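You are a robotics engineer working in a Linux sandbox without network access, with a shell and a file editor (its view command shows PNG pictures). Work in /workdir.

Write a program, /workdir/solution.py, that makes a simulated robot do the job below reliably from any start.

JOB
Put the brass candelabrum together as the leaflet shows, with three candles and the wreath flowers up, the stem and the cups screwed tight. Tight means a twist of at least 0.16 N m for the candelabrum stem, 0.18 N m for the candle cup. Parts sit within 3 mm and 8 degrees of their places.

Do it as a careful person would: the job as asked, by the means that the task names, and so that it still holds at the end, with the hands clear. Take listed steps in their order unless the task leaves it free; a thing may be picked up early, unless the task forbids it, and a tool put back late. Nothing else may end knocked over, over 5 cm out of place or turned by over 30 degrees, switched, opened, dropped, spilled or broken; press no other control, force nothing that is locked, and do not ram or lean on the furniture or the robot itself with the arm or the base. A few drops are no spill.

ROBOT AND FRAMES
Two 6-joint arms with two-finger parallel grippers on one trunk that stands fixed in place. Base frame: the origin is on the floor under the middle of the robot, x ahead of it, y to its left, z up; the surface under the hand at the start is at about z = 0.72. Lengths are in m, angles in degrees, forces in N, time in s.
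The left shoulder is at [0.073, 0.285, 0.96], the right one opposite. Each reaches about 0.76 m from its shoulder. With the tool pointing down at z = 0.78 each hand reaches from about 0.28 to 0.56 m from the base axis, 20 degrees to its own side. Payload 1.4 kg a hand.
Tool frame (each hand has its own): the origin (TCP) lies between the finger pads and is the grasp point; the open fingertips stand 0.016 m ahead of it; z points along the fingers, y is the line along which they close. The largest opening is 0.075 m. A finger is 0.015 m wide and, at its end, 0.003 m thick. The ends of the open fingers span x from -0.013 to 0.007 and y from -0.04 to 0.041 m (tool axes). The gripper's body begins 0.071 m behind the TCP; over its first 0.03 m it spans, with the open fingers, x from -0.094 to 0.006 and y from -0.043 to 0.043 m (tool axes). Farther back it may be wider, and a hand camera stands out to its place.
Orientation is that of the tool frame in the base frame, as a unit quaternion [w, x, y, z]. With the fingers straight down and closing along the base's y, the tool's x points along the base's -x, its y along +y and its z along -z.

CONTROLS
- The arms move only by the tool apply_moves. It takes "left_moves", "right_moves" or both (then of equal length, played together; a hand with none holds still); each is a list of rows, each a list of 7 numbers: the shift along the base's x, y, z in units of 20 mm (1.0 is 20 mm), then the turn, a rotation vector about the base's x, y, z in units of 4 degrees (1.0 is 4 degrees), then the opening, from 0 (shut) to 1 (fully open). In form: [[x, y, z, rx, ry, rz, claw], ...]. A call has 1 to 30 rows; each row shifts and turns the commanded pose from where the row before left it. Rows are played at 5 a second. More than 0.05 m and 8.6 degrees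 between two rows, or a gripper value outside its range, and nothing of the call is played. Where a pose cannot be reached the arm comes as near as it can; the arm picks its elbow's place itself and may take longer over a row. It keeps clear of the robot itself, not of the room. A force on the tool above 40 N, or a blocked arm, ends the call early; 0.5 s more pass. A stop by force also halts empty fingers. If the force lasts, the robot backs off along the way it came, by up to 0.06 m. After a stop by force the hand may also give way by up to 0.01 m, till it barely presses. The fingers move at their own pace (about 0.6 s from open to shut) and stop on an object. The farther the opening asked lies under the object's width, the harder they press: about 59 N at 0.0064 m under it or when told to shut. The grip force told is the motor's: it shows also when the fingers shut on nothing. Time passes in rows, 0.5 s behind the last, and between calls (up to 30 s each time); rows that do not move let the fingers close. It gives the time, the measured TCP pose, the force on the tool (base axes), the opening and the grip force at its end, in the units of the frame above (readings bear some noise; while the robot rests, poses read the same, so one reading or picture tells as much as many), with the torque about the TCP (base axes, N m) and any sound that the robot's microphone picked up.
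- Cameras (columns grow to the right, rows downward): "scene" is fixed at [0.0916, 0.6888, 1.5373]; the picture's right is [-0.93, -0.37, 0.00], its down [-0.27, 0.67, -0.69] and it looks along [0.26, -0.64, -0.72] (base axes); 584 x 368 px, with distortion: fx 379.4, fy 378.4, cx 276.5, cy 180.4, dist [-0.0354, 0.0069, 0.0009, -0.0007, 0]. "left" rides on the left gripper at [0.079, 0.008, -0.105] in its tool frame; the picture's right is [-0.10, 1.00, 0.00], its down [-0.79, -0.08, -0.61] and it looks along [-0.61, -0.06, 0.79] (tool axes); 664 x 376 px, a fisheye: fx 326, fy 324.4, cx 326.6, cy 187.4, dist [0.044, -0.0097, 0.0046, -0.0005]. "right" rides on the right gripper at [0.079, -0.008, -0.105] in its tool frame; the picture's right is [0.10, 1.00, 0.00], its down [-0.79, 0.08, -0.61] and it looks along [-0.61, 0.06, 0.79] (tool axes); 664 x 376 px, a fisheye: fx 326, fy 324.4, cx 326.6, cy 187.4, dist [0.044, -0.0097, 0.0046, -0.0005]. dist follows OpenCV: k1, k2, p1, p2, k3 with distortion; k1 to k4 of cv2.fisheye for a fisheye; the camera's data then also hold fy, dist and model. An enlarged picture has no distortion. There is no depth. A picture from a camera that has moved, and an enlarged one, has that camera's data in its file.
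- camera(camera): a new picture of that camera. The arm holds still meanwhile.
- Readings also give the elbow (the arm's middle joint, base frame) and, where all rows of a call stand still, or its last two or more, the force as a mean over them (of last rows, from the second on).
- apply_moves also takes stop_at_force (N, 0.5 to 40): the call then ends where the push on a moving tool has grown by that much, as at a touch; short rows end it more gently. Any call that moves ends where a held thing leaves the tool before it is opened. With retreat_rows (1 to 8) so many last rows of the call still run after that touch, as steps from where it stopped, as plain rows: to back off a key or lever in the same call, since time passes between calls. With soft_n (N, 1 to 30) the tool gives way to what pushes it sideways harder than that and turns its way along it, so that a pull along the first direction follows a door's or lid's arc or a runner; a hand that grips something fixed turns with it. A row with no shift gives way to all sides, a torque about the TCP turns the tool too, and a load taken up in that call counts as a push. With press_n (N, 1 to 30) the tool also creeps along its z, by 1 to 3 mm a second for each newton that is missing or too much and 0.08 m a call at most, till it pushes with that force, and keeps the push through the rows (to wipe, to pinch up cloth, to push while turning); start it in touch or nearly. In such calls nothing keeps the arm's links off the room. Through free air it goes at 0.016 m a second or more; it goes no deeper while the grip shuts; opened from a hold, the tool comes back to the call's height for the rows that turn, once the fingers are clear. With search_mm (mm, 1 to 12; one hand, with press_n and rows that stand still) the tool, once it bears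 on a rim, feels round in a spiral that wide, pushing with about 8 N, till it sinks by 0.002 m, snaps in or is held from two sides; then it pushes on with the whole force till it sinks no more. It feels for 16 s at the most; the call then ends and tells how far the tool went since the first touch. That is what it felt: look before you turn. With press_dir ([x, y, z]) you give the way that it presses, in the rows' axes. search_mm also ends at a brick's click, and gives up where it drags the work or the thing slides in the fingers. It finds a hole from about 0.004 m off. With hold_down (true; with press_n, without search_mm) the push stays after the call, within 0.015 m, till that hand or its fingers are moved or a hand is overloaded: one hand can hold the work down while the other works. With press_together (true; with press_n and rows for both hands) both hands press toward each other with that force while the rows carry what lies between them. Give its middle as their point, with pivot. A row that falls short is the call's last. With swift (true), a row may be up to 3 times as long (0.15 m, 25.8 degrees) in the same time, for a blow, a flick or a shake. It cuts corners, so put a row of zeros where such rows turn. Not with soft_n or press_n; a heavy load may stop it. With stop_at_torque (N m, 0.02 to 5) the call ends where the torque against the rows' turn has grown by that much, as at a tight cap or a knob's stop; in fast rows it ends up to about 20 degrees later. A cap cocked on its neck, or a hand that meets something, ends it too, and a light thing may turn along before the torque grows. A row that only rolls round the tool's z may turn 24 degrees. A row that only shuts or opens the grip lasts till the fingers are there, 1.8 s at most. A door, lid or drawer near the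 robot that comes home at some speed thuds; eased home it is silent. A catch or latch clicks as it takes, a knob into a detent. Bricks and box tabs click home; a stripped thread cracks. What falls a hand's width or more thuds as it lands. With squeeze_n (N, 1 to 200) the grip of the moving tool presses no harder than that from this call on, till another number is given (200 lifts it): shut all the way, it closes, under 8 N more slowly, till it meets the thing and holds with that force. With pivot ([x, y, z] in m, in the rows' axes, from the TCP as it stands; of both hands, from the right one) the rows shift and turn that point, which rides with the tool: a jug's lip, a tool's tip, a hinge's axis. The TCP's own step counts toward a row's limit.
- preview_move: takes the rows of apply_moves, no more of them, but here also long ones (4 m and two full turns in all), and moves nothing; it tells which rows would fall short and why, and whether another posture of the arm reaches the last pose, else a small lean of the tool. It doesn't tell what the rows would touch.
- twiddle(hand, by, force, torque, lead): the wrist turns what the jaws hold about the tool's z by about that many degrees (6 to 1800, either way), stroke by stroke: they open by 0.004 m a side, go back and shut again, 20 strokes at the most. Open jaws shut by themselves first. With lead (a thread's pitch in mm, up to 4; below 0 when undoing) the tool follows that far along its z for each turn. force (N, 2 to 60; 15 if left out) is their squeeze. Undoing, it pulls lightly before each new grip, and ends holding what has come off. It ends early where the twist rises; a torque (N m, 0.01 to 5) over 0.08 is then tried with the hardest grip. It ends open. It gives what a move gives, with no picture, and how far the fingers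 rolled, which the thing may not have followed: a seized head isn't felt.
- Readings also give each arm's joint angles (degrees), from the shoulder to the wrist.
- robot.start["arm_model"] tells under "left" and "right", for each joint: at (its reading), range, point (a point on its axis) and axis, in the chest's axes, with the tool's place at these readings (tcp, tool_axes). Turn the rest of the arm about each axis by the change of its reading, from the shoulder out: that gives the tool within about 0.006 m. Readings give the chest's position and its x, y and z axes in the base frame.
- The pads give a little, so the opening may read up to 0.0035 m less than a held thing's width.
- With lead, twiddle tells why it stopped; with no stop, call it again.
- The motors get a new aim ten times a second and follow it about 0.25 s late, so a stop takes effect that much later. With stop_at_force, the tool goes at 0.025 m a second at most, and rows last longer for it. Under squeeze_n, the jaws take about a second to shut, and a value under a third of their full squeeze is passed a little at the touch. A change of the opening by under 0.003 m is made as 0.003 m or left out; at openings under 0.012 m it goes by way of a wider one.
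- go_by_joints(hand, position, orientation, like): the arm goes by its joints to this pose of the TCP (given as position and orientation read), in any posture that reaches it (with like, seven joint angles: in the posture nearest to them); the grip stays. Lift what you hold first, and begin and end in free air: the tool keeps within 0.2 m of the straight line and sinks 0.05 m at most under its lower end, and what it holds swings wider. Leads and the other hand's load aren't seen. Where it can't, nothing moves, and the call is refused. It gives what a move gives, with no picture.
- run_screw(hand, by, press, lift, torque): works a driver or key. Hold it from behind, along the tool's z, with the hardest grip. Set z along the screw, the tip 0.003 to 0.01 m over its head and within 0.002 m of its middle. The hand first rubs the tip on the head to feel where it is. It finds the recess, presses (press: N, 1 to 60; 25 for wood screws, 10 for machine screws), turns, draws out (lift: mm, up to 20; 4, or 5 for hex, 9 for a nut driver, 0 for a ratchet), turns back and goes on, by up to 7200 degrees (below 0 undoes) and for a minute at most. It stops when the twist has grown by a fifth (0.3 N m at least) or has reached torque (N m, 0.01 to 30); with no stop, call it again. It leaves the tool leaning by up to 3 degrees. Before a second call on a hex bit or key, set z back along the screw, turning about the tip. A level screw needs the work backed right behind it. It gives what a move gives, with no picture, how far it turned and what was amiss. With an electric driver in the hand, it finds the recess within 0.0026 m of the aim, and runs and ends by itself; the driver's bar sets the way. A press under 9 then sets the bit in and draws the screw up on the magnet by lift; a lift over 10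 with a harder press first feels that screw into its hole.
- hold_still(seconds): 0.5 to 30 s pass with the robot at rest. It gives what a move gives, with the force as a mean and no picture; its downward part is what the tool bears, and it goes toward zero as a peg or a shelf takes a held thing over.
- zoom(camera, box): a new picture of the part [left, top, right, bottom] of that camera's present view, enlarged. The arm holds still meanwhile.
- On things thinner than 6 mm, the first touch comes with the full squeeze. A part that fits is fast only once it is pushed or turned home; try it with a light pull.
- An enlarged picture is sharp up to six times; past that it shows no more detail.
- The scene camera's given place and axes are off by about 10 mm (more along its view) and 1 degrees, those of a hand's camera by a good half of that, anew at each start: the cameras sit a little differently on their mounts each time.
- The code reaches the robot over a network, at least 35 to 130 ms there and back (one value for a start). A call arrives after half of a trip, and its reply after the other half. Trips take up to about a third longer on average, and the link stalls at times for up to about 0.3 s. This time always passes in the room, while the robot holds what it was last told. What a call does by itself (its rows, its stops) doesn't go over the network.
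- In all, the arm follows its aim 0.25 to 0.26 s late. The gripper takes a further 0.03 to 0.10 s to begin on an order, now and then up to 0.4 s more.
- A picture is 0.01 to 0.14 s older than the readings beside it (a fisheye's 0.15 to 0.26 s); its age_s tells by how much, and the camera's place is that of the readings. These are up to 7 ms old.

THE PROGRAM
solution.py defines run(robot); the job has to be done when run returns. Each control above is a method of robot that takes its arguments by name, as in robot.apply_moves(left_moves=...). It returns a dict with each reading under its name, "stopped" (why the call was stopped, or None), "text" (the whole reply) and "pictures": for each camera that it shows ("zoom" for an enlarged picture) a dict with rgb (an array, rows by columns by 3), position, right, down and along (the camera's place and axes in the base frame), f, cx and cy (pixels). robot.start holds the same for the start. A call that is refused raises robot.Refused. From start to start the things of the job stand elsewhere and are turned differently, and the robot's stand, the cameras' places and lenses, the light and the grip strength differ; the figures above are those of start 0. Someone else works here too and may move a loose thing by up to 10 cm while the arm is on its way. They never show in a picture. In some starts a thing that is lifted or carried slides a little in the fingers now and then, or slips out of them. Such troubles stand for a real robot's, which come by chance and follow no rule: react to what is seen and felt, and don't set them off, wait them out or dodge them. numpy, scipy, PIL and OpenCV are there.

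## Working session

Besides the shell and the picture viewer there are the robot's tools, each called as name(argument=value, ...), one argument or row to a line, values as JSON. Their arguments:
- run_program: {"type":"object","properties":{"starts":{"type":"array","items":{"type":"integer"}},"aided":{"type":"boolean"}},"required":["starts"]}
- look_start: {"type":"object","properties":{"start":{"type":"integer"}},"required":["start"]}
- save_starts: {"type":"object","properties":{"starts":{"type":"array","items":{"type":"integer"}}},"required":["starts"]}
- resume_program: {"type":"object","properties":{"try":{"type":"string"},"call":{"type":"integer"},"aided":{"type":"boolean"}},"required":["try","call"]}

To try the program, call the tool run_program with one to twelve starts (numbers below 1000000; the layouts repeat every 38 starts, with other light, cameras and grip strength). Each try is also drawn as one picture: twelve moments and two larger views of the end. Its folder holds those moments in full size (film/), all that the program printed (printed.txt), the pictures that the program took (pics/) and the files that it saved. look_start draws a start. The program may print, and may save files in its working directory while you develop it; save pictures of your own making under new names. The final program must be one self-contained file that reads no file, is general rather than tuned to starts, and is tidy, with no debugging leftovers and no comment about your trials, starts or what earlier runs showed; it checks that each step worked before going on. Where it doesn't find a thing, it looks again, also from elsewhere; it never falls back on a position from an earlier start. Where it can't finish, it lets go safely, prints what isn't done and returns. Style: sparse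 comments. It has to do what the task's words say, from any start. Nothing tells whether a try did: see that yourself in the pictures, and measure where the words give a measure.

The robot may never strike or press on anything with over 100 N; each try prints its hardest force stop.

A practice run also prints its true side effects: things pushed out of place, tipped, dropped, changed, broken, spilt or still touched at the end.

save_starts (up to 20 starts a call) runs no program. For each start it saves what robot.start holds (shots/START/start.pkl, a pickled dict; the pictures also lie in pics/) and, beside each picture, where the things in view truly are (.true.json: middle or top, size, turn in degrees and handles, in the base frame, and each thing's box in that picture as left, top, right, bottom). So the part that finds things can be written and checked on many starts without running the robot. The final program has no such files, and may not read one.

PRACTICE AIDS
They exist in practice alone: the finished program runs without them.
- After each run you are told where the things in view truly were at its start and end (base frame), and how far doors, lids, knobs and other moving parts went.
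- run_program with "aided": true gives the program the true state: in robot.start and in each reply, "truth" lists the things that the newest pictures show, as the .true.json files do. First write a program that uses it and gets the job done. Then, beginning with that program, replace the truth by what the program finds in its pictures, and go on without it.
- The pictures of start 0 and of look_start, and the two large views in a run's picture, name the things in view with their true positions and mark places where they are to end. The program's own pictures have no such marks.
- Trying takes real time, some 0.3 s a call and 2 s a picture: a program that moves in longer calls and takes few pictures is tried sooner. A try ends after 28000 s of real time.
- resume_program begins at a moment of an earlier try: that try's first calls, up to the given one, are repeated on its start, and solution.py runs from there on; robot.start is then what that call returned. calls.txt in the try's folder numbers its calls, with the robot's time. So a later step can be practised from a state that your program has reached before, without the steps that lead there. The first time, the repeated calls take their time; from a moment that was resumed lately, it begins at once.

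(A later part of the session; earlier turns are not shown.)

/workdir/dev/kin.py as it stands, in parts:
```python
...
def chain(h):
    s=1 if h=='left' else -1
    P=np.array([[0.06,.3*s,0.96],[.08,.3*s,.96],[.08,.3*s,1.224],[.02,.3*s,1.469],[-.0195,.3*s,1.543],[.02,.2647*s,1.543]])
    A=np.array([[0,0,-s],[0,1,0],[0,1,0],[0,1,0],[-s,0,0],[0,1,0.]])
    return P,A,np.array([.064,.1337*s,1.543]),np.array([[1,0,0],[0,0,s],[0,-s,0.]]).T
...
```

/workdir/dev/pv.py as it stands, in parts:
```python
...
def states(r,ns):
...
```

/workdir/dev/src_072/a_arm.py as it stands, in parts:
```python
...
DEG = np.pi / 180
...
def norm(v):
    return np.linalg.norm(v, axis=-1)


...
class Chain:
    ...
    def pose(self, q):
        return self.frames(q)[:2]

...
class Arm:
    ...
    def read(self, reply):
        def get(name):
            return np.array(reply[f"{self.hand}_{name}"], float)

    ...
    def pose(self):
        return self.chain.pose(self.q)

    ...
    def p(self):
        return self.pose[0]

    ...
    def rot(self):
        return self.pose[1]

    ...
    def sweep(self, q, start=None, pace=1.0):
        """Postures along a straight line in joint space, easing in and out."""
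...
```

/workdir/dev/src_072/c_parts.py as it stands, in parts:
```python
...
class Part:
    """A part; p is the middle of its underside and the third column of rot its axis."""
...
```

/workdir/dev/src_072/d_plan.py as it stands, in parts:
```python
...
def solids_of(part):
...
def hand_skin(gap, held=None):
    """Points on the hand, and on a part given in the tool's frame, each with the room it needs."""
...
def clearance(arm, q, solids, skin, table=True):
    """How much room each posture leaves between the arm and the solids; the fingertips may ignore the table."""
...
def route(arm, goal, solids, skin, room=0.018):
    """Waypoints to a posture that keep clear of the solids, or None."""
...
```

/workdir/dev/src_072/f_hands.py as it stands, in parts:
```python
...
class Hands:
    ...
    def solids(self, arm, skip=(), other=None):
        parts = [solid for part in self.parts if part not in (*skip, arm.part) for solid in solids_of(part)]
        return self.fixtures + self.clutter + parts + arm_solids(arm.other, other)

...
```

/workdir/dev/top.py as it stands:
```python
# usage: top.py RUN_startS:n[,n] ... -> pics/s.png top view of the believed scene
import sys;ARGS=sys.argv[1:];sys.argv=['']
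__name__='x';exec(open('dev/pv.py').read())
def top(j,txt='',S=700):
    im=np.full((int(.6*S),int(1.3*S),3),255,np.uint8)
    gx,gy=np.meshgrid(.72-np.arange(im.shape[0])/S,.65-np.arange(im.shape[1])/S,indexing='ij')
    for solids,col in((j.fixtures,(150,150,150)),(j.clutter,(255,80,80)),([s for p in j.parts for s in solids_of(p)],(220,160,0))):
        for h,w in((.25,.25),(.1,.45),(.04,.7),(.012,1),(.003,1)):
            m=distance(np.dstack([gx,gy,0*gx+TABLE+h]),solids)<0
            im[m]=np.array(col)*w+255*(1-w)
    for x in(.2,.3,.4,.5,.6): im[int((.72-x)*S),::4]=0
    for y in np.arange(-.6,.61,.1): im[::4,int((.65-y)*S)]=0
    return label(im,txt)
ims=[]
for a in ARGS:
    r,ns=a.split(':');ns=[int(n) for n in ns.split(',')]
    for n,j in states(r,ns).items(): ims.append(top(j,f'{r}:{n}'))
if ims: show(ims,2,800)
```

run_program(
  starts=[2000,2001,2002,2003,2004,2005],
  aided=true,
)

```text
start 2000: the program ran to its end; ended at 1512 s after 705 calls; force stops 0; side effects: none; picture: runs/074_start2000/film.png
truly, at the start (base frame, m): candelabrum foot middle [0.503, 0.13, 0.738], turned 179.0 degrees; box wreath middle [0.43, 0.31, 0.73], turned -105.0 degrees; cross arm middle [0.489, 0.524, 0.771], turned -31.0 degrees; drip pan middle [0.412, -0.004, 0.726], turned -72.0 degrees; table candle middle [0.509, -0.039, 0.783], turned -86.0 degrees; drip pan middle [0.443, -0.322, 0.726], turned -62.0 degrees; table candle middle [0.514, -0.114, 0.783], turned -86.0 degrees; drip pan middle [0.36, -0.2, 0.734], turned 119.0 degrees; table candle middle [0.518, -0.188, 0.783], turned -86.0 degrees; candelabrum stem middle [0.33, 0.176, 0.734], turned 7.0 degrees; candle cup middle [0.266, -0.222, 0.734], turned 142.0 degrees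; candle cup middle [0.544, -0.257, 0.734], turned 30.0 degrees; candle cup middle [0.293, -0.08, 0.734], turned 140.0 degrees; drip pan board middle [0.388, -0.146, 0.731], turned -96.0 degrees; candle block middle [0.514, -0.114, 0.733], turned -86.0 degrees; branch stand middle [0.489, 0.524, 0.759], turned -121.0 degrees
truly, at the end (base frame, m): candelabrum foot middle [0.321, 0.06, 0.738], turned 176.0 degrees; box wreath middle [0.322, 0.06, 0.736], turned -156.0 degrees; cross arm middle [0.321, 0.06, 0.806], turned -83.0 degrees; drip pan middle [0.311, 0.147, 0.819], turned 0.0 degrees; table candle middle [0.321, 0.059, 0.911], turned -54.0 degrees; drip pan middle [0.331, -0.027, 0.819], turned -57.0 degrees; table candle middle [0.311, 0.147, 0.888], turned -46.0 degrees; drip pan middle [0.321, 0.06, 0.843], turned 167.0 degrees; table candle middle [0.332, -0.028, 0.887], turned -49.0 degrees; candelabrum stem middle [0.321, 0.06, 0.796], turned 80.0 degrees; candle cup middle [0.321, 0.06, 0.858], turned -173.0 degrees; candle cup middle [0.332, -0.028, 0.834], turned -59.0 degrees; candle cup middle [0.311, 0.147, 0.834], turned -121.0 degrees; fork middle [0.196, -0.501, 0.766], turned 0.0 degrees; grooved post middle [0.37, 0.67, 0.784], turned 0.0 degrees; soup plate middle [0.238, -0.697, 0.784], turned -109.0 degrees
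LEFT []

start 2001: the program ran to its end; ended at 1458 s after 643 calls; force stops 0; side effects: none; picture: runs/074_start2001/film.png
truly, at the start (base frame, m): candelabrum foot middle [0.401, -0.046, 0.738], turned 134.0 degrees; box wreath middle [0.403, 0.177, 0.73], turned 75.0 degrees; cross arm middle [0.43, 0.359, 0.771], turned -16.0 degrees; drip pan middle [0.332, -0.297, 0.726], turned -148.0 degrees; table candle middle [0.608, -0.245, 0.783], turned -100.0 degrees; drip pan middle [0.483, -0.292, 0.726], turned -88.0 degrees; table candle middle [0.595, -0.319, 0.783], turned -100.0 degrees; drip pan middle [0.34, -0.198, 0.726], turned 19.0 degrees; table candle middle [0.581, -0.392, 0.783], turned -100.0 degrees; candelabrum stem middle [0.581, 0.092, 0.734], turned -177.0 degrees; candle cup middle [0.602, -0.104, 0.734], turned 1.0 degrees; candle cup middle [0.343, -0.445, 0.734], turned -66.0 degrees; candle cup middle [0.546, -0.164, 0.734], turned 123.0 degrees; drip pan board middle [0.41, -0.295, 0.731], turned -90.0 degrees; candle block middle [0.595, -0.319, 0.733], turned -100.0 degrees; branch stand middle [0.43, 0.359, 0.759], turned -106.0 degrees
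truly, at the end (base frame, m): candelabrum foot middle [0.353, -0.031, 0.738], turned 123.0 degrees; box wreath middle [0.354, -0.03, 0.736], turned 88.0 degrees; cross arm middle [0.354, -0.031, 0.806], turned -72.0 degrees; drip pan middle [0.353, -0.03, 0.843], turned -99.0 degrees; table candle middle [0.353, -0.031, 0.911], turned -58.0 degrees; drip pan middle [0.326, 0.053, 0.819], turned -35.0 degrees; table candle middle [0.38, -0.115, 0.887], turned -74.0 degrees; drip pan middle [0.381, -0.114, 0.819], turned 48.0 degrees; table candle middle [0.326, 0.053, 0.887], turned -30.0 degrees; candelabrum stem middle [0.353, -0.031, 0.796], turned 48.0 degrees; candle cup middle [0.353, -0.031, 0.858], turned 142.0 degrees; candle cup middle [0.327, 0.053, 0.834], turned 143.0 degrees; candle cup middle [0.381, -0.115, 0.834], turned 178.0 degrees; grooved post middle [0.42, 0.52, 0.784], turned 0.0 degrees; branch stand middle [0.428, 0.359, 0.759], turned -106.0 degrees; grooved post middle [0.42, 0.58, 0.784], turned 90.0 degrees
LEFT []

start 2002: the program ran to its end; ended at 1521 s after 682 calls; force stops 0; side effects: none; picture: runs/074_start2002/film.png
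truly, at the start (base frame, m): candelabrum foot middle [0.352, -0.1, 0.738], turned 110.0 degrees; box wreath middle [0.333, 0.106, 0.73], turned -51.0 degrees; cross arm middle [0.351, 0.303, 0.771], turned 17.0 degrees; drip pan middle [0.221, -0.217, 0.726], turned 92.0 degrees; table candle middle [0.526, -0.288, 0.783], turned -92.0 degrees; drip pan middle [0.516, -0.173, 0.726], turned -65.0 degrees; table candle middle [0.524, -0.363, 0.783], turned -92.0 degrees; drip pan middle [0.415, -0.418, 0.726], turned 72.0 degrees; table candle middle [0.521, -0.438, 0.783], turned -92.0 degrees; candelabrum stem middle [0.486, 0.142, 0.734], turned -121.0 degrees; candle cup middle [0.234, -0.454, 0.734], turned -70.0 degrees; candle cup middle [0.537, -0.083, 0.734], turned 1.0 degrees; candle cup middle [0.385, -0.222, 0.734], turned -128.0 degrees; drip pan board middle [0.31, -0.345, 0.731], turned -90.0 degrees; candle block middle [0.524, -0.363, 0.733], turned -92.0 degrees; branch stand middle [0.351, 0.303, 0.759], turned -73.0 degrees
truly, at the end (base frame, m): candelabrum foot middle [0.324, -0.061, 0.738], turned 109.0 degrees; box wreath middle [0.325, -0.061, 0.736], turned -34.0 degrees; cross arm middle [0.324, -0.06, 0.806], turned -90.0 degrees; drip pan middle [0.323, -0.061, 0.843], turned 67.0 degrees; table candle middle [0.324, -0.149, 0.888], turned -63.0 degrees; drip pan middle [0.324, 0.028, 0.819], turned -128.0 degrees; table candle middle [0.323, 0.027, 0.887], turned -31.0 degrees; drip pan middle [0.325, -0.148, 0.819], turned 161.0 degrees; table candle middle [0.324, -0.061, 0.911], turned -32.0 degrees; candelabrum stem middle [0.324, -0.061, 0.796], turned -40.0 degrees; candle cup middle [0.324, 0.028, 0.834], turned 33.0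 degrees; candle cup middle [0.324, -0.148, 0.834], turned -73.0 degrees; candle cup middle [0.324, -0.061, 0.858], turned -104.0 degrees; grooved post middle [0.32, 0.47, 0.784], turned 0.0 degrees; grooved post middle [0.32, 0.53, 0.784], turned 90.0 degrees; drip pan board middle [0.31, -0.345, 0.731], turned -90.0 degrees
LEFT []

start 2003: the program ran to its end; ended at 1902 s after 943 calls; force stops 0; side effects: none; picture: runs/074_start2003/film.png
truly, at the start (base frame, m): candelabrum foot middle [0.508, 0.12, 0.738], turned 90.0 degrees; box wreath middle [0.332, 0.262, 0.73], turned 146.0 degrees; cross arm middle [0.462, 0.497, 0.771], turned -7.0 degrees; drip pan middle [0.269, -0.173, 0.726], turned 104.0 degrees; table candle middle [0.521, -0.069, 0.783], turned -96.0 degrees; drip pan middle [0.266, 0.014, 0.726], turned 63.0 degrees; table candle middle [0.514, -0.144, 0.783], turned -96.0 degrees; drip pan middle [0.426, -0.026, 0.726], turned -153.0 degrees; table candle middle [0.506, -0.218, 0.783], turned -96.0 degrees; candelabrum stem middle [0.345, 0.456, 0.734], turned -123.0 degrees; candle cup middle [0.488, 0.249, 0.734], turned 100.0 degrees; candle cup middle [0.575, 0.016, 0.734], turned 31.0 degrees; candle cup middle [0.432, -0.308, 0.734], turned -94.0 degrees; drip pan board middle [0.36, -0.145, 0.731], turned -90.0 degrees; candle block middle [0.514, -0.144, 0.733], turned -96.0 degrees; branch stand middle [0.462, 0.497, 0.759], turned -97.0 degrees
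truly, at the end (base frame, m): candelabrum foot middle [0.354, 0.061, 0.738], turned 110.0 degrees; box wreath middle [0.353, 0.06, 0.736], turned -114.0 degrees; cross arm middle [0.354, 0.061, 0.806], turned -79.0 degrees; drip pan middle [0.353, 0.061, 0.843], turned 137.0 degrees; table candle middle [0.353, 0.06, 0.912], turned -81.0 degrees; drip pan middle [0.337, 0.147, 0.819], turned 139.0 degrees; table candle middle [0.336, 0.147, 0.887], turned -55.0 degrees; drip pan middle [0.371, -0.024, 0.819], turned 155.0 degrees; table candle middle [0.37, -0.025, 0.888], turned -67.0 degrees; candelabrum stem middle [0.354, 0.061, 0.796], turned 57.0 degrees; candle cup middle [0.354, 0.061, 0.858], turned 97.0 degrees; candle cup middle [0.37, -0.025, 0.834], turned -76.0 degrees; candle cup middle [0.337, 0.148, 0.834], turned -144.0 degrees; fork middle [0.196, -0.501, 0.766], turned 0.0 degrees; branch stand middle [0.461, 0.497, 0.759], turned -97.0 degrees; soup plate middle [0.238, -0.698, 0.784], turned -109.0 degrees
LEFT []

start 2004: the program ran to its end; ended at 1603 s after 729 calls; force stops 0; side effects: none; picture: runs/074_start2004/film.png
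truly, at the start (base frame, m): candelabrum foot middle [0.515, -0.094, 0.738], turned 2.0 degrees; box wreath middle [0.373, 0.153, 0.73], turned -107.0 degrees; cross arm middle [0.512, 0.341, 0.771], turned 28.0 degrees; drip pan middle [0.44, -0.241, 0.726], turned -116.0 degrees; table candle middle [0.572, -0.241, 0.783], turned -101.0 degrees; drip pan middle [0.36, -0.311, 0.728], turned -153.0 degrees; table candle middle [0.557, -0.314, 0.783], turned -101.0 degrees; drip pan middle [0.375, -0.523, 0.726], turned 160.0 degrees; table candle middle [0.542, -0.388, 0.783], turned -101.0 degrees; candelabrum stem middle [0.358, 0.0, 0.734], turned -8.0 degrees; candle cup middle [0.411, -0.139, 0.734], turned 42.0 degrees; candle cup middle [0.309, -0.161, 0.734], turned 89.0 degrees; candle cup middle [0.304, -0.097, 0.734], turned 96.0 degrees; drip pan board middle [0.406, -0.303, 0.731], turned -69.0 degrees; candle block middle [0.557, -0.314, 0.733], turned -101.0 degrees; rattle leaflet middle [0.721, -0.31, 0.853], turned 90.0 degrees
truly, at the end (base frame, m): candelabrum foot middle [0.463, -0.058, 0.738], turned 13.0 degrees; box wreath middle [0.464, -0.056, 0.736], turned -88.0 degrees; cross arm middle [0.463, -0.058, 0.806], turned -70.0 degrees; drip pan middle [0.493, -0.141, 0.819], turned -108.0 degrees; table candle middle [0.433, 0.024, 0.888], turned -69.0 degrees; drip pan middle [0.463, -0.058, 0.843], turned -145.0 degrees; table candle middle [0.463, -0.058, 0.911], turned -73.0 degrees; drip pan middle [0.434, 0.024, 0.819], turned -101.0 degrees; table candle middle [0.493, -0.141, 0.888], turned -72.0 degrees; candelabrum stem middle [0.463, -0.058, 0.796], turned 151.0 degrees; candle cup middle [0.463, -0.058, 0.858], turned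 177.0 degrees; candle cup middle [0.433, 0.024, 0.834], turned -143.0 degrees; candle cup middle [0.493, -0.141, 0.834], turned -81.0 degrees; grooved post middle [0.37, 0.47, 0.784], turned 0.0 degrees; grooved post middle [0.37, 0.53, 0.784], turned 90.0 degrees; grooved post middle [0.37, 0.59, 0.784], turned 180.0 degrees
LEFT []

start 2005: the program ran to its end; ended at 1676 s after 791 calls; force stops 0; side effects: candle cup1 on the floor; picture: runs/074_start2005/film.png
truly, at the start (base frame, m): candelabrum foot middle [0.41, 0.008, 0.738], turned -87.0 degrees; box wreath middle [0.345, 0.273, 0.73], turned -17.0 degrees; cross arm middle [0.384, 0.42, 0.771], turned -3.0 degrees; drip pan middle [0.458, -0.341, 0.726], turned 14.0 degrees; table candle middle [0.556, -0.119, 0.783], turned -92.0 degrees; drip pan middle [0.273, -0.263, 0.726], turned -100.0 degrees; table candle middle [0.552, -0.194, 0.783], turned -92.0 degrees; drip pan middle [0.534, -0.036, 0.726], turned -97.0 degrees; table candle middle [0.549, -0.269, 0.783], turned -92.0 degrees; candelabrum stem middle [0.364, 0.129, 0.734], turned 25.0 degrees; candle cup middle [0.424, -0.263, 0.734], turned -155.0 degrees; candle cup middle [0.28, -0.165, 0.734], turned -148.0 degrees; candle cup middle [0.469, -0.162, 0.734], turned -141.0 degrees; drip pan board middle [0.36, -0.195, 0.731], turned -90.0 degrees; candle block middle [0.552, -0.194, 0.733], turned -92.0 degrees; fork middle [0.196, -0.551, 0.766], turned 0.0 degrees
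truly, at the end (base frame, m): candelabrum foot middle [0.363, 0.014, 0.738], turned -86.0 degrees; box wreath middle [0.364, 0.015, 0.736], turned 0.0 degrees; cross arm middle [0.364, 0.014, 0.806], turned -61.0 degrees; drip pan middle [0.407, -0.063, 0.819], turned 51.0 degrees; table candle middle [0.556, -0.119, 0.783], turned -92.0 degrees; drip pan middle [0.364, 0.014, 0.843], turned -151.0 degrees; table candle middle [0.552, -0.194, 0.783], turned -92.0 degrees; drip pan middle [0.322, 0.09, 0.819], turned -19.0 degrees; table candle middle [0.549, -0.269, 0.783], turned -92.0 degrees; candelabrum stem middle [0.363, 0.014, 0.796], turned 117.0 degrees; candle cup middle [0.363, 0.014, 0.858], turned -86.0 degrees; candle cup middle [0.321, 0.091, 0.834], turned 49.0 degrees; fork middle [0.196, -0.551, 0.766], turned 0.0 degrees; branch stand middle [0.382, 0.42, 0.759], turned -93.0 degrees; grooved post middle [0.37, 0.62, 0.784], turned 0.0 degrees; drip pan board middle [0.36, -0.195, 0.731], turned -90.0 degrees
LEFT [('cup', -1), ('candle', 1), ('candle', -1), ('candle', 0)]
```

```bash
cd /workdir; for s in 2000 2001 2002 2003 2004 2005; do echo "== $s"; grep "setback" runs/074_start$s/log.txt | cut -c1-140; done; cat dev/tr.py; grep -n "setback" runs/074_start2005/log.txt | head -3
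```

```text
== 2000
== 2001
== 2002
== 2003
[224] !! setback ('wreath', 0) the wreath slipped out
[292] !! setback ('wreath', 0) the wreath is not where it was
== 2004
[503] !! setback ('cup', -1) the cup is not where it was
== 2005
[354] !! setback ('cup', 0) the cup is not where it was
[559] !! setback ('cup', -1) no loose cup is to be seen
[617] !! setback ('cup', -1) neither hand can bring a cup to its place
[675] !! setback ('cup', -1) no loose cup is to be seen
[731] !! setback ('cup', -1) neither hand can bring a cup to its place
[791] !! setback ('cup', -1) no loose cup is to be seen
exec(open('/workdir/dev/pv.py').read().split("if __name__")[0])
r,name,a,b=sys.argv[1],sys.argv[2],int(sys.argv[3]),int(sys.argv[4]);seen=[];last=None
for n,j in states(r,range(a,b+1)).items():
    arm=max(j.arms,key=lambda a:a.reply['time'])
    if arm.reply['time']==last: continue
    last=arm.reply['time'];new=[]
    for t in arm.reply.get('truth',[]):
        if t['name'].endswith(name):
            c=np.array(t['centre'])
            if not any(norm(s[0]-c)<.002 and abs(s[1]-t['tilt'])<2 for s in seen): seen.append((c,t['tilt']));new.append((t['centre'],t['tilt']))
    if new: print(n,arm.hand[0],np.round(arm.p,3),arm.gap,new,(arm.reply['stopped'] or '')[:30],[l[:60] for l in arm.reply['text'].splitlines() if 'sound' in l or 'thud' in l] or '')
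201:[354] !! setback ('cup', 0) the cup is not where it was
320:[559] !! setback ('cup', -1) no loose cup is to be seen
333:[617] !! setback ('cup', -1) neither hand can bring a cup to its place
```

```bash
cd /workdir && grep -v "check\|guess\|measure\|peck\|stroke\|watch\|poses\|down\|tighten" runs/074_start2005/log.txt | cut -c1-330 | sed -n 1,140p
```

```text
[60] calibration 3993 4588 0.16199517951513995
[60]    left [-0.21  0.33  0.12 -0.13 -2.01 -1.67] [-0.9 -0.3  0.5] [-0.08  0.45  0.17]
[60]    right [-0.31 -0.08  0.78  0.2   0.28  0.51] [-10.2  -0.5   7.5] [ 0.41 -0.34  0.07]
[60]    left [-0.09 -0.45 -0.05  0.21  0.06 -0.08] [ 0.3 -0.3 -1.9] [-0.07  0.03  0.01]
[60]    right [ 0.06 -0.63 -0.1   0.24 -0.03 -0.09] [-0.5  0.7 -0.8] [ 0.15  0.19 -0.02]
[67]   refine pan 3 0.98 [-1.1602 -0.2524  0.3936] [0.01 0.   1.  ]
[74]   refine pan 3 1.0 [-3.0267  0.3705  0.0398] [0.01 0.   1.  ]
[74] scene [('foot', [0.405, 0.006, 0.738], 0), ('stem', [0.359, 0.127, 0.734], 90), ('pan', [0.45, -0.342, 0.726], 1), ('pan', [0.527, -0.038, 0.726], 1), ('cross', [0.382, 0.417, 0.792], 0), ('cup', [0.417, -0.265, 0.734], 90), ('pan', [0.266, -0.266, 0.725], 0), ('cup', [0.463, -0.164, 0.734], 90), ('wreath', [0.341, 0.271, 0
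[74] spot False [0.405 0.006 0.72 ] 3.1 [[0.359 0.009 0.72 ]] [0.2196]
[78]   refine foot 1 1.0 [ 1.0052 -1.1937 -0.1446] [0.01 0.01 1.  ]
[79] pick foot left [ 0.3464 -0.1842 -0.4105] tilt 0.0 [ 0.    -0.     0.042]
[81]   gap 0.0068
[89]   refine foot 1 1.0 [ 0.04   -0.0158  0.8118] [0.01 0.   1.  ]
[89] spot False [0.358 0.009 0.721] 0.7 [[0.359 0.009 0.72 ]] [0.2196]
[89] == done ('foot', 0)
[89] room pan [ 0.5272 -0.0383  0.7204] [0.4361 0.3245 0.72  ]
[92]   refine pan 1 0.99 [-0.0144 -0.0936 -0.7776] [0.02 0.   1.  ]
[93] pick pan left [-0.5801 -0.1972 -0.0692] tilt 30.0 [0.006  0.     0.0166]
[95]   gap 0.0526
[103] room cup [ 0.2583 -0.1765  0.7346] [ 0.2623 -0.1892  0.7345]
[107]   refine cup 1 0.9 [1.442  1.551  0.6948] [0.85 0.53 0.  ]
[108] pick cup right [-1.3509 -0.9361  1.514 ] tilt 70.0 [0.0216 0.     0.0093]
[110]   gap 0.0281
[117] plan stem 0 [np.float64(0.87)] left (array([0.3585, 0.0089, 0.7488]), array([0., 0., 1.]))
[121]   refine stem 1 0.84 [ 1.3539 -0.7329 -0.3936] [ 0.91  0.41 -0.  ]
[122] pick stem left [-0.8204 -0.1306  0.8331] tilt 65.0 [0.0326 0.     0.0167]
[124]   gap 0.0281
[161] screw stem 0 right 140 -50 0
[205] == done ('stem', 0)
[205] plan wreath 0 [np.float64(1.91)] left (array([0.3583, 0.0095, 0.73  ]), array([0., 0., 1.]))
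[209]   refine wreath 1 1.0 [1.5086 0.0983 0.0669] [0. 0. 1.]
[210] pick wreath left [ 0.3063 -1.0447 -0.0616] tilt 14.0 [ 0.     -0.0422  0.0304]
[212]   gap 0.0248
[233]   wreath 12 [0.3914 1.3942 4.361 ]
[236]   wreath 13 [0.5376 0.245  3.9878]
[241]   sits wreath [0.7952 1.2292 0.384 ] 0.2
[241] == done ('wreath', 0)
[241] plan cross 0 [np.float64(0.42)] left (array([0.3597, 0.0112, 0.8177]), array([0., 0., 1.]))
[245]   refine cross 1 0.88 [ 1.1878  0.7548 -1.1371] [ 0.01 -0.    1.  ]
[246] pick cross left [0.3184 0.3315 1.1463] tilt 0.0 [-0.    -0.     0.013]
[248]   gap 0.0256
[270]   sits cross [ 0.6182 -0.2904  0.2805] 0.7
[270] == done ('cross', 0)
[270] plan pan 1 [np.float64(0.45), np.float64(0.31), np.float64(0.63)] left (array([0.3165, 0.0873, 0.816 ]), array([0., 0., 1.]))
[274]   refine pan 1 1.0 [-1.5199  2.1656 -0.6788] [0. 0. 1.]
[275] pick pan left [ 0.8765 -0.7362  0.3214] tilt 0.0 [-0.      0.      0.0155]
[277]   gap 0.0529
[296]   sits pan [ 0.4529 -0.2338  0.2237] 1.1
[296] == done ('pan', 1)
[296] plan pan -1 [np.float64(0.32), np.float64(0.48)] right (array([ 0.4031, -0.0661,  0.8153]), array([0., 0., 1.]))
[301]   refine pan 1 1.0 [ 1.0039 -0.5057 -0.4696] [0.01 0.   1.  ]
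[302] pick pan right [0.0497 0.3023 0.423 ] tilt 0.0 [ 0.     -0.      0.0146]
[304]   gap 0.0529
[324]   sits pan [0.3382 0.9817 0.1844] 1.4
[324] == done ('pan', -1)
[324] plan pan 0 [np.float64(0.56)] right (array([0.36  , 0.0117, 0.8402]), array([0., 0., 1.]))
[328]   refine pan 1 1.0 [0.8206 1.8307 2.2282] [ 0. -0.  1.]
[329] pick pan right [0.678  1.7449 0.9147] tilt 0.0 [ 0.     -0.      0.0154]
[331]   gap 0.0529
[350]   sits pan [-0.098   0.4895  0.2238] 0.5
[350] == done ('pan', 0)
[350] plan cup 0 [np.float64(1.57), np.float64(0.59)] right (array([0.3602, 0.0124, 0.8454]), array([0., 0., 1.]))
[354]   refine cup 1 0.0 [0. 0. 0.] [ 1.    0.01 -0.  ]
[354] !! setback ('cup', 0) the cup is not where it was
[409] candelabrum 0.8 [-2.7866 -0.7473 -1.3138]
[409] scene [('foot', [0.358, 0.012, 0.738], 0), ('stem', [0.358, 0.012, 0.796], 0), ('pan', [0.401, -0.065, 0.818], 1), ('pan', [0.315, 0.089, 0.819], 1), ('cross', [0.358, 0.012, 0.827], 1), ('pan', [0.358, 0.012, 0.842], 0), ('wreath', [0.358, 0.012, 0.737], 0), ('cup', [0.463, -0.165, 0.734], 90), ('cup', [0.417, -0.266, 0.7
[409] plan cup 0 [np.float64(1.96)] right (array([0.3581, 0.0117, 0.8441]), array([0., 0., 1.]))
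[412]   refine cup 1 0.98 [ 1.3853  2.2066 -0.1189] [ 0.91  0.42 -0.  ]
[413] pick cup right [ 0.987  -0.2496  0.5399] tilt 85.0 [0.0229 0.     0.0065]
[415]   gap 0.0284
[423]   sits pan [-0.3727 -0.2544  0.216 ] 1.0
[438] screw cup 0 right 140 -50 0
[481] == done ('cup', 0)
[481] restage cup 1 [np.float64(4.09), np.float64(2.61)] right (array([0.4726, 0.0024, 0.7345]), array([-0.0868,  0.9962,  0.    ]))
[484]   refine cup 1 1.0 [ 0.299   0.8467 -0.9925] [ 0.78  0.62 -0.  ]
[485] pick cup right [ 0.7298 -0.6446  0.0823] tilt 115.0 [ 0.0208 -0.     -0.0064]
[487]   gap 0.0284
[494] plan cup 1 [np.float64(0.67)] left (array([0.3158, 0.0883, 0.8204]), array([0., 0., 1.]))
[498]   refine cup 1 0.95 [ 1.7382  0.2162 -1.6843] [-0.07  1.   -0.  ]
[499] pick cup left [ 0.6486 -1.0019 -0.5724] tilt 45.0 [-0.0163 -0.      0.0195]
[501]   gap 0.0277
[511]   sits pan [ 0.8189 -0.1376  0.0194] 0.7
[521] screw cup 1 left 55 -135 0
[559] == done ('cup', 1)
[559] !! setback ('cup', -1) no loose cup is to be seen
[617] candelabrum 0.74 [-2.0362  0.7043 -0.8283]
[617] scene [('foot', [0.358, 0.012, 0.738], 1), ('stem', [0.359, 0.012, 0.796], 1), ('pan', [0.401, -0.065, 0.818], 1), ('pan', [0.317, 0.089, 0.819], 1), ('cross', [0.359, 0.012, 0.827], 1), ('pan', [0.36, 0.012, 0.842], 1), ('wreath', [0.358, 0.012, 0.736], 1), ('cup', [0.317, 0.089, 0.835], 1), ('cup', [0.36, 0.012, 0.858], 
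[617] !! setback ('cup', -1) neither hand can bring a cup to its place
[675] candelabrum 0.74 [-0.0474 -0.2145  0.0031]
[675]    heaped cup 0.47 0.29 [0.5454 0.2618 0.7506] [-0.16  0.96 -0.23]
[675]    heaped cup 0.47 0.29 [0.5436 0.2632 0.7553] [ 0.38 -0.9   0.22]
[675]    heaped cup 0.47 0.46 [0.5499 0.2653 0.7406] [-0.44  0.09  0.89]
[675]    heaped cup 0.47 0.54 [0.5434 0.2665 0.753 ] [ 0.45 -0.17 -0.88]
[675]    heaped cup 0.45 0.0 [0.38   0.02   0.7405] [-0.26  0.97  0.  ]
[675]    heaped cup 0.45 0.0 [0.38   0.02   0.7405] [ 0.26 -0.97  0.  ]
[675]    heaped cup 0.44 0.45 [0.5408 0.4217 0.7396] [-0.26  0.02  0.97]
[675]    heaped cup 0.44 0.36 [0.5387 0.4201 0.7432] [ 0.49  0.03 -0.87]
[675]    heaped cup 0.44 0.3 [0.529  0.4154 0.7405] [0.8  0.6  0.05]
[675]    heaped cup 0.44 0.28 [0.5325 0.417  0.7423] [-0.52 -0.83  0.2 ]
[675]    heaped cup 0.43 0.0 [ 0.348  -0.008   0.7405] [-0.5   0.87  0.  ]
[675]    heaped cup 0.43 0.0 [ 0.348  -0.008   0.7405] [ 0.5  -0.87  0.  ]
[675]    heaped cup 0.43 0.0 [0.358  0.038  0.7405] [-0.97  0.26  0.  ]
[675]    heaped cup 0.43 0.0 [0.358  0.038  0.7405] [ 0.97 -0.26  0.  ]
[675]    heaped cup 0.42 0.0 [0.382 0.02  0.744] [0. 0. 1.]
[675]    heaped cup 0.42 0.0 [0.382 0.02  0.744] [ 0.  0. -1.]
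[675] scene [('foot', [0.358, 0.012, 0.738], 1), ('stem', [0.359, 0.012, 0.796], 1), ('pan', [0.401, -0.065, 0.818], 1), ('pan', [0.317, 0.089, 0.818], 1), ('cross', [0.359, 0.012, 0.827], 1), ('pan', [0.359, 0.012, 0.842], 1), ('wreath', [0.358, 0.012, 0.736], 1), ('cup', [0.317, 0.09, 0.834], 1), ('cup', [0.36, 0.012, 0.858], 
[675] !! setback ('cup', -1) no loose cup is to be seen
[731] candelabrum 0.74 [-0.326   0.2387  0.9353]
[731] scene [('foot', [0.358, 0.012, 0.739], 1), ('stem', [0.359, 0.012, 0.797], 1), ('pan', [0.401, -0.065, 0.819], 1), ('pan', [0.317, 0.089, 0.82], 1), ('cross', [0.359, 0.012, 0.828], 1), ('pan', [0.359, 0.012, 0.843], 1), ('wreath', [0.358, 0.012, 0.737], 1), ('cup', [0.317, 0.089, 0.835], 1), ('cup', [0.359, 0.012, 0.859],
[731] !! setback ('cup', -1) neither hand can bring a cup to its place
[791] candelabrum 0.76 [ 0.2074 -0.2019  0.1737]
[791]    heaped cup 0.49 0.0 [ 0.344  -0.01    0.7495] [-0.5   0.87  0.  ]
[791]    heaped cup 0.49 0.0 [ 0.344  -0.01    0.7495] [ 0.5  -0.87  0.  ]
[791]    heaped cup 0.48 0.32 [0.5438 0.264  0.752 ] [-0.2   0.98 -0.07]
[791]    heaped cup 0.48 0.54 [0.5439 0.2631 0.7521] [ 0.52 -0.63 -0.58]
[791]    heaped cup 0.48 0.0 [ 0.3446 -0.0132  0.7518] [0.08 0.04 1.  ]
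[791]    heaped cup 0.48 0.0 [ 0.342 -0.014  0.753] [ 0.  0. -1.]
[791]    heaped cup 0.46 0.0 [ 0.344 -0.012  0.744] [0. 0. 1.]
[791]    heaped cup 0.46 0.0 [ 0.344 -0.012  0.744] [ 0.  0. -1.]
[791]    heaped cup 0.46 0.41 [0.5476 0.2642 0.7456] [-0.48  0.17  0.86]
[791]    heaped cup 0.46 0.48 [0.542  0.2664 0.7534] [ 0.3  -0.03 -0.95]
[791]    heaped cup 0.46 0.27 [0.5375 0.212  0.7518] [-0.69  0.58 -0.44]
[791]    heaped cup 0.46 0.29 [0.5372 0.2139 0.75  ] [ 0.82 -0.55 -0.15]
[791]    heaped cup 0.46 0.16 [0.3762 0.0245 0.7498] [-0.3   0.95  0.03]
[791]    heaped cup 0.46 0.04 [0.3785 0.0225 0.7478] [ 0.18 -0.98 -0.02]
[791]    heaped cup 0.45 0.0 [0.378 0.03  0.744] [0. 0. 1.]
[791]    heaped cup 0.45 0.0 [0.378 0.03  0.744] [ 0.  0. -1.]
[791] scene [('foot', [0.358, 0.012, 0.739], 0), ('stem', [0.358, 0.012, 0.797], 0), ('pan', [0.401, -0.065, 0.819], 0), ('pan', [0.316, 0.089, 0.819], 0), ('cross', [0.359, 0.012, 0.828], 0), ('pan', [0.359, 0.012, 0.843], 0), ('wreath', [0.358, 0.012, 0.738], 0), ('cup', [0.316, 0.089, 0.835], 0), ('cup', [0.359, 0.012, 0.859]
[791] !! setback ('cup', -1) no loose cup is to be seen
[791] STOPPED no loose cup is to be seen
[791] LEFT [('cup', -1), ('candle', 1), ('candle', -1), ('candle', 0)]
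[791] wall {'apply_moves': (545, 1565), 'zoom': (90, 94), 'camera': (156, 150)} rows 5438 compute 185
```

```bash
cd /workdir && timeout 250 python3 dev/tr.py 074_start2005 cup 60 230 | cut -c1-200; timeout 250 python3 dev/tr.py 074_start2005 cup 230 420 | cut -c1-200
```

```text
60 r [ 0.248 -0.389  0.999] 0.0749 [([0.424, -0.263, 0.734], 90), ([0.28, -0.165, 0.734], 90), ([0.469, -0.162, 0.734], 90)]  
111 r [ 0.279 -0.163  0.776] 0.0281 [([0.28, -0.165, 0.772], 90)]  
112 r [ 0.286 -0.189  0.772] 0.0281 [([0.286, -0.188, 0.769], 89)]  
113 r [ 0.286 -0.189  0.743] 0.0281 [([0.286, -0.188, 0.739], 89)]  
114 r [ 0.285 -0.189  0.738] 0.0281 [([0.286, -0.187, 0.734], 89)]  
116 r [ 0.285 -0.188  0.738] 0.0389 [([0.286, -0.182, 0.735], 90)]  
117 r [ 0.285 -0.188  0.783] 0.0392 [([0.286, -0.185, 0.735], 90)]  
230 l [0.375 0.059 0.75 ] 0.0248 [([0.424, -0.263, 0.734], 90), ([0.286, -0.185, 0.735], 90), ([0.469, -0.162, 0.734], 90)]  
327 r [ 0.267 -0.265  0.777] 0.0684 [([0.225, -0.232, 0.042], 39)]  ['heard: thud']
329 r [ 0.267 -0.262  0.739] 0.0684 [([0.104, -0.328, 0.015], 90)]  
416 r [ 0.422 -0.26   0.778] 0.0284 [([0.422, -0.262, 0.775], 90)]  
417 r [ 0.397 -0.048  0.932] 0.0284 [([0.4, -0.043, 0.927], 19)]  
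418 r [0.359 0.008 0.893] 0.0284 [([0.362, 0.014, 0.887], 1)]  
419 r [0.358 0.008 0.881] 0.0284 [([0.361, 0.013, 0.876], 0)]  
```

```bash
cd /workdir && sed -n 310,332p runs/074_start2005/calls.txt; grep "^\[3[012][0-9]\]" runs/074_start2005/log.txt | cut -c1-150; cat > /tmp/a.py <<'EOF'
import sys;sys.argv=[''];exec(open('dev/top.py').read())
S=states('074_start2005',range(296,330));last=None
for n,j in S.items():
    arm=max(j.arms,key=lambda a:a.reply['time'])
    if arm.reply['time']==last: continue
    last=arm.reply['time'];r=j.arms[1]
    cup=Part('cup',[0.286,-0.185,0.735]);pts=r.p+hand_skin(r.gap)[:,:3]@r.rot.T
    print(n,arm.hand[0],np.round(r.p,3),np.round(r.rot[:,2],2),round(norm(pts-cup.p).min()*1e3),[t['centre'] for t in arm.reply.get('truth',[]) if t['name']=='candle cup' and t['centre'][0]<.35],r.force)
print([(p.kind,np.round(p.middle,3)) for p in j.parts if p.kind=='cup'])
EOF
timeout 200 python3 /tmp/a.py
```

```text
310 644.1 s apply_moves
311 644.9 s apply_moves
312 645.0 s zoom
313 646.6 s apply_moves
314 648.8 s apply_moves
315 648.9 s zoom
316 649.0 s zoom
317 650.5 s apply_moves
318 650.6 s zoom
319 650.7 s zoom
320 651.7 s apply_moves
321 653.3 s apply_moves
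322 654.9 s apply_moves
323 655.0 s zoom
324 655.1 s zoom
325 661.8 s apply_moves
326 662.8 s apply_moves
327 666.5 s apply_moves
328 666.6 s zoom
329 668.2 s apply_moves
330 670.1 s apply_moves
331 671.3 s apply_moves
332 673.1 s apply_moves
[301]    poses [1.] [(array([0.01, 0.  , 1.  ]), np.float64(0.7258))]
[301]   refine pan 1 1.0 [ 1.0039 -0.5057 -0.4696] [0.01 0.   1.  ]
[302] pick pan right [0.0497 0.3023 0.423 ] tilt 0.0 [ 0.     -0.      0.0146]
[304]   gap 0.0529
[309]   watch left [-0.35 -0.92 -0.18] 4.13
[312]   measure pan 2 [0.85 0.87 0.93] 3.8 sd [0.4 0.4 0.2] hold [-2.3  0.9  0.6] [0.6 1.1 0. ] base [-0.   2.5 -0.1] [-0.2  0.4  0.6]
[316]   measure pan 2 [0.94 0.89 0.92] 3.3 sd [0.4 0.4 0.2] hold [ 1.1 -0.3 -0.6] [-0.1 -1.1 -0. ] base [-0.4  0.3  0.4] [ 0.3  0.2 -0.6]
[316]   peck [0. 0.] [-0.3  0.1 -9.2] [-1.4 -1.2  0.5]
[319]   measure pan 2 [0.93 0.92 0.91] 3.1 sd [0.4 0.4 0.2] hold [ 0.1 -0.  -0.1] [-0.   0.2  0. ] base [-0.1  0.3  0.2] [-0.   0.  -0.2]
[319]   down [ 0.4  0.6 -7.9] [-4.6 -3.6 -0.4]
[324]   measure pan 2 [0.98 0.95 0.91] 3.5 sd [0.4 0.5 0.2] hold [ 0.5  0.3 -1. ] [0.3 1.4 0. ] base [-0.8 -0.1  0.8] [ 0.1 -0.1  0.2]
[324]   sits pan [0.3382 0.9817 0.1844] 1.4
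[324] == done ('pan', -1)
[324] plan pan 0 [np.float64(0.56)] right (array([0.36  , 0.0117, 0.8402]), array([0., 0., 1.]))
[328]    poses [1.] [(array([ 0., -0.,  1.]), np.float64(0.7276))]
[328]   refine pan 1 1.0 [0.8206 1.8307 2.2282] [ 0. -0.  1.]
[329] pick pan right [0.678  1.7449 0.9147] tilt 0.0 [ 0.     -0.      0.0154]
296 l [ 0.42  -0.07   0.905] [-0.33  0.88 -0.35] 160 [[0.286, -0.185, 0.735]] [-1.1 -0.1  1.2]
297 l [ 0.42  -0.07   0.905] [-0.33  0.88 -0.35] 160 [[0.286, -0.185, 0.735]] [-1.1 -0.1  1.2]
298 r [ 0.419 -0.07   0.905] [-0.34  0.88 -0.34] 162 [[0.286, -0.185, 0.735]] [-2.8  0.4  1.7]
299 r [ 0.449 -0.342  0.775] [-0.02  0.   -1.  ] 200 [[0.286, -0.185, 0.735]] [-3.4  0.7  2. ]
300 r [ 0.449 -0.342  0.775] [-0.02  0.   -1.  ] 201 [[0.286, -0.185, 0.735]] [-1.2  0.3  2. ]
302 r [ 0.451 -0.343  0.736] [-0.02 -0.   -1.  ] 179 [[0.286, -0.185, 0.735]] [1.1 0.6 0.9]
303 r [ 0.451 -0.343  0.735] [-0.02 -0.   -1.  ] 178 [[0.286, -0.185, 0.735]] [2.1 0.  2.5]
304 r [ 0.451 -0.343  0.735] [-0.02 -0.   -1.  ] 178 [[0.286, -0.185, 0.735]] [1.6 0.7 2. ]
305 r [ 0.45  -0.343  0.774] [-0.01 -0.   -1.  ] 203 [[0.286, -0.185, 0.735]] [ 0.4  0.2 -3.3]
306 r [ 0.402 -0.066  0.856] [-0.01  0.   -1.  ] 186 [[0.286, -0.185, 0.735]] [ 0.4 -0.1  1.4]
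307 r [ 0.404 -0.067  0.848] [-0.01 -0.01 -1.  ] 182 [[0.286, -0.185, 0.735]] [0.3 0.1 0.7]
308 r [ 0.404 -0.066  0.847] [-0.   -0.01 -1.  ] 182 [[0.286, -0.185, 0.735]] [ 2.4 -0.2  0.1]
310 l [ 0.404 -0.066  0.847] [-0.   -0.01 -1.  ] 182 [[0.286, -0.185, 0.735]] [ 2.4 -0.2  0.1]
311 l [ 0.404 -0.066  0.847] [-0.   -0.01 -1.  ] 182 [[0.286, -0.185, 0.735]] [ 2.4 -0.2  0.1]
313 r [ 0.401 -0.066  0.841] [ 0.01  0.02 -1.  ] 177 [[0.286, -0.185, 0.735]] [ 4.9  2.8 -1.8]
314 r [ 0.402 -0.065  0.83 ] [ 0.01  0.02 -1.  ] 173 [[0.286, -0.185, 0.735]] [-1.4 -1.2  0.5]
317 r [ 0.402 -0.065  0.832] [-0.01  0.01 -1.  ] 173 [[0.286, -0.185, 0.735]] [-4.6 -3.6 -0.4]
320 r [ 0.402 -0.065  0.832] [-0.01  0.01 -1.  ] 174 [[0.286, -0.185, 0.735]] [-1.8 -0.5 -0.6]
321 r [ 0.402 -0.065  0.832] [-0.01  0.01 -1.  ] 173 [[0.286, -0.185, 0.735]] [0.2 0.  0. ]
322 r [ 0.402 -0.065  0.878] [-0.01  0.01 -1.  ] 199 [[0.286, -0.185, 0.735]] [-2.  -1.1 -2.7]
325 l [ 0.402 -0.065  0.878] [-0.01  0.01 -1.  ] 199 [[0.286, -0.185, 0.735]] [-2.  -1.1 -2.7]
326 r [ 0.403 -0.065  0.88 ] [-0.    0.01 -1.  ] 201 [[0.286, -0.185, 0.735]] [ 2.5  2.  -1.2]
327 r [ 0.267 -0.265  0.777] [ 0.  0. -1.] 79 [[0.225, -0.232, 0.042]] [ 2.5  1.8 -1.6]
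329 r [ 0.267 -0.262  0.739] [ 0.  0. -1.] 52 [[0.104, -0.328, 0.015]] [ 1.4 -2.4  1.2]
[('cup', array([ 0.417, -0.265,  0.734])), ('cup', array([ 0.463, -0.164,  0.734])), ('cup', array([ 0.281, -0.189,  0.734]))]
```

```bash
cd /workdir && cat dev/jkit.py dev/full.py | head -120; cat > /tmp/a.py <<'EOF'
import sys;sys.argv=[''];exec(open('dev/top.py').read())
S=states('074_start2005',[326,327]);j=S[326];r=j.arms[1];goal=S[327].arms[1].q
stops=route(r,goal,j.solids(r),hand_skin(r.gap));path=np.vstack([r.sweep(b,a) for a,b in zip([r.q,*stops],stops)])
cup=[p for p in j.parts if p.kind=='cup'][2]
for q in path: print(np.round(r.chain.pose(q)[0],3),np.round(q/DEG),round(clearance(r,q,solids_of(cup),hand_skin(r.gap))*1e3))
print(j.table, S[327].arms[1].reply['text'])
EOF
timeout 200 python3 /tmp/a.py
```

```text
import io,time,zlib
def unz(b): return zlib.decompress(b) if b[0]==0x78 else b
class Counted:
    """wraps the robot; snapshots the job before each call"""
    def __init__(s,robot,n=0):
        s.r,s.n,s.start,s.Refused,s.job=robot,n,robot.start,robot.Refused,None
        s.f=open('states.pkl','wb');s.t=open('truth.pkl','wb');s.wall=[];s.last=time.time()
    def snap(s):
        if s.job is None: return
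        pickle.dump((s.n,zlib.compress(freeze(s.job),1)),s.f);s.f.flush()
    def note(s,k,r):
        if 'truth' in r and k in('camera','zoom'): pickle.dump((s.n,[{a:t[a] for a in('name','centre','yaw','tilt')} for t in r['truth'] if t['foot_top_z'][0]>.6 and t['centre'][0]<.75 and abs(t['centre'][1])<.62]),s.t);s.t.flush()
    def __getattr__(s,k):
        def f(**a):
            t0=time.time();s.snap();t=time.time();r=getattr(s.r,k)(**a);s.n+=1;s.wall.append((k,len(a.get('left_moves') or a.get('right_moves') or []),time.time()-t,t0-s.last,r.get('time')));s.last=time.time();s.note(k,r);return r
        return f
def freeze(job):
    class P(pickle.Pickler):
        def persistent_id(s,o):
            if isinstance(o,Counted) or type(o).__name__=='Robot': return ('robot',)
            if isinstance(o,View): return ('none',)
            if o is job.hidden and o is not None:
                if not os.path.exists('hidden.pkl'): pickle.dump(o,open('hidden.pkl','wb'))
                return ('hidden',)
            if isinstance(o,type) and o.__name__ in globals() and globals()[o.__name__] is o: return ('class',o.__name__)
            if isinstance(o,np.ndarray) and o.ndim==3 and o.dtype==np.uint8: return ('rgb',o.shape)
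            if isinstance(o,list):
                for k,v in SHAPES.items():
                    if o is v: return ('shape',k)
    b=io.BytesIO();P(b).dump(job.__dict__);return b.getvalue()
def upgrade(job,run):
    if not hasattr(job,'table') and job.edge is not None:
        s=Scan.__new__(Scan);s.slices={0:np.dstack([np.float32(pickle.load(open('/workdir/dev/cloth.pkl','rb'))[run][0])]*4)};job.table=s.table()
        job.fixtures=[f for f in job.fixtures if f.half[0]<.19]+surroundings(job.table)
    return job
def thaw(run,n,robot,cls=None):
    import glob
    class U(pickle.Unpickler):
        def persistent_load(s,k): return {'robot':lambda:robot,'none':lambda:None,'hidden':lambda:pickle.load(open(f'/workdir/runs/{run}'+'/hidden.pkl','rb')),'class':lambda:globals()[k[1]],'rgb':lambda:np.zeros(k[1],np.uint8),'shape':lambda:SHAPES[k[1]]}[k[0]]()
    with open(f'/workdir/runs/{run}'+'/states.pkl','rb') as f:
        while True:
            try: m,b=pickle.load(f)
            except EOFError: assert n is None;break
            if m==n: break
    job=(cls or Job).__new__(cls or Job);job.__dict__.update(U(io.BytesIO(unz(b))).load())
    if robot is not None: robot.job=job
    upgrade(job,run)
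    if not hasattr(job,'site'):
        job.site=Part('foot',job.foot.p)
        if job.cross: job.cross.rot=job.foot.rot
        job.stand(job.site.p,job.site.rot)
    return job
def tell(job,names):
    seen={}
    for c in('left','right'):
        for t in job.arms[0].robot.camera(camera=c).get('truth',[]):
            if any(n in t['name'] for n in names) and norm(np.array(t['centre'][:2])-job.foot.p[:2])<.12: seen[t['name'],tuple(t['centre'])]=t
    for t in seen.values(): log('   TRUE',t['name'],t['centre'],'yaw',t['yaw'],'tilt',t['tilt'],t['foot_top_z'])
def run(robot):
    import traceback
    global ROBOT
    ROBOT=Counted(robot,globals().get('CALL',0))
    try: main(ROBOT)
    except Exception: log(''.join(traceback.format_exc().splitlines(True)[-9:]))
    ROBOT.snap();W=ROBOT.wall;pickle.dump(W,open('wall.pkl','wb'));log('wall',{k:(sum(w[0]==k for w in W),round(sum(w[2] for w in W if w[0]==k))) for k in{w[0] for w in W}},'rows',sum(w[1] for w in W),'compute',round(sum(w[3] for w in W)))
_log=log
def log(*w): _log(f'[{ROBOT.n}]' if 'ROBOT' in globals() else '',*w)
_advance=Job.advance
def advance(self):
    import traceback
    try: return _advance(self)
    except Trouble: raise
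    except Exception: log(''.join(traceback.format_exc().splitlines(True)[-7:]));raise
Job.advance=advance
def main(robot):
    if globals().get('FROM'): job=thaw(FROM,CALL,robot);job.stale=globals().get('STALE',False)
    else: job=Job(robot);robot.job=job
    try: job.work()
    except Trouble as t: log('STOPPED',t)
    job.finish()
    log('LEFT',[s for s in STEPS if s not in job.done]);print('LEFT',[s for s in STEPS if s not in job.done])
_read=Arm.read
def read_(s,r): _read(s,r);s.reply=r
Arm.read=read_
[ 0.398 -0.074  0.884] [33. 43. 68. 69. 89.  3.] 24
[ 0.389 -0.091  0.889] [32. 38. 74. 67. 89.  2.] 24
[ 0.379 -0.107  0.893] [31. 34. 80. 66. 89.  1.] 24
[ 0.373 -0.117  0.895] [30. 31. 84. 65. 89.  0.] 24
[ 0.37  -0.127  0.886] [29. 30. 88. 62. 89. -3.] 24
[ 0.365 -0.141  0.874] [28. 29. 93. 58. 89. -7.] 24
[ 0.358 -0.159  0.859] [ 27.  27. 100.  53.  90. -12.] 24
[ 0.345 -0.182  0.84 ] [ 25.  24. 108.  48.  90. -18.] 24
[ 0.329 -0.206  0.822] [ 23.  21. 117.  41.  90. -24.] 24
[ 0.31  -0.227  0.805] [ 21.  19. 126.  35.  90. -31.] 24
[ 0.293 -0.244  0.793] [ 20.  17. 132.  31.  90. -36.] 24
[ 0.279 -0.256  0.784] [ 18.  15. 138.  27.  90. -39.] 24
[ 0.267 -0.265  0.777] [ 18.  14. 142.  24.  90. -42.] 20
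Table(p=array([ 0.2126, -0.4007,  0.72  ]), rot=array([[ 1.    ,  0.0035,  0.    ],
       [-0.0035,  1.    ,  0.    ],
       [ 0.    ,  0.    ,  1.    ]])) time: 666.5
left_position: [0.253, 0.3932, 1.0017]
left_orientation: [0.112, -0.228, 0.966, 0.039]
left_contact_force: [2.0, -0.1, 1.3]
left_mean force: [2.28, 0.39, 1.22]
left_torque: [-0.04, -0.07, -0.07]
left_finger_gap: 0.0655
left_grasp_force: 0.0
left_joint angles: [-24.7, -15.2, 0.0, 112.0, 69.7, 91.8, 1.6]
left_elbow: [0.015, 0.2792, 1.2151]
right_position: [0.2726, -0.2629, 0.7774]
right_orientation: [0.009, -0.504, 0.864, 0.0]
right_contact_force: [2.5, 1.8, -1.6]
right_mean force: [2.82, 2.35, -1.14]
right_torque: [0.0, 0.0, -0.03]
right_finger_gap: 0.0684
right_grasp_force: 0.0
right_joint angles: [17.6, 14.3, 0.0, 141.1, 23.6, 89.7, -42.8]
right_elbow: [0.141, -0.2739, 1.216]
right joints allow a turn about the tool's z of: [180.0, -70.0]
chest position: [-0.0001, 0.0, 0.96]
chest axes: [[1.0, 0.0, 0.0], [0.0, 1.0, 0.0], [0.0, 0.0, 1.0]]
heard: thud
```

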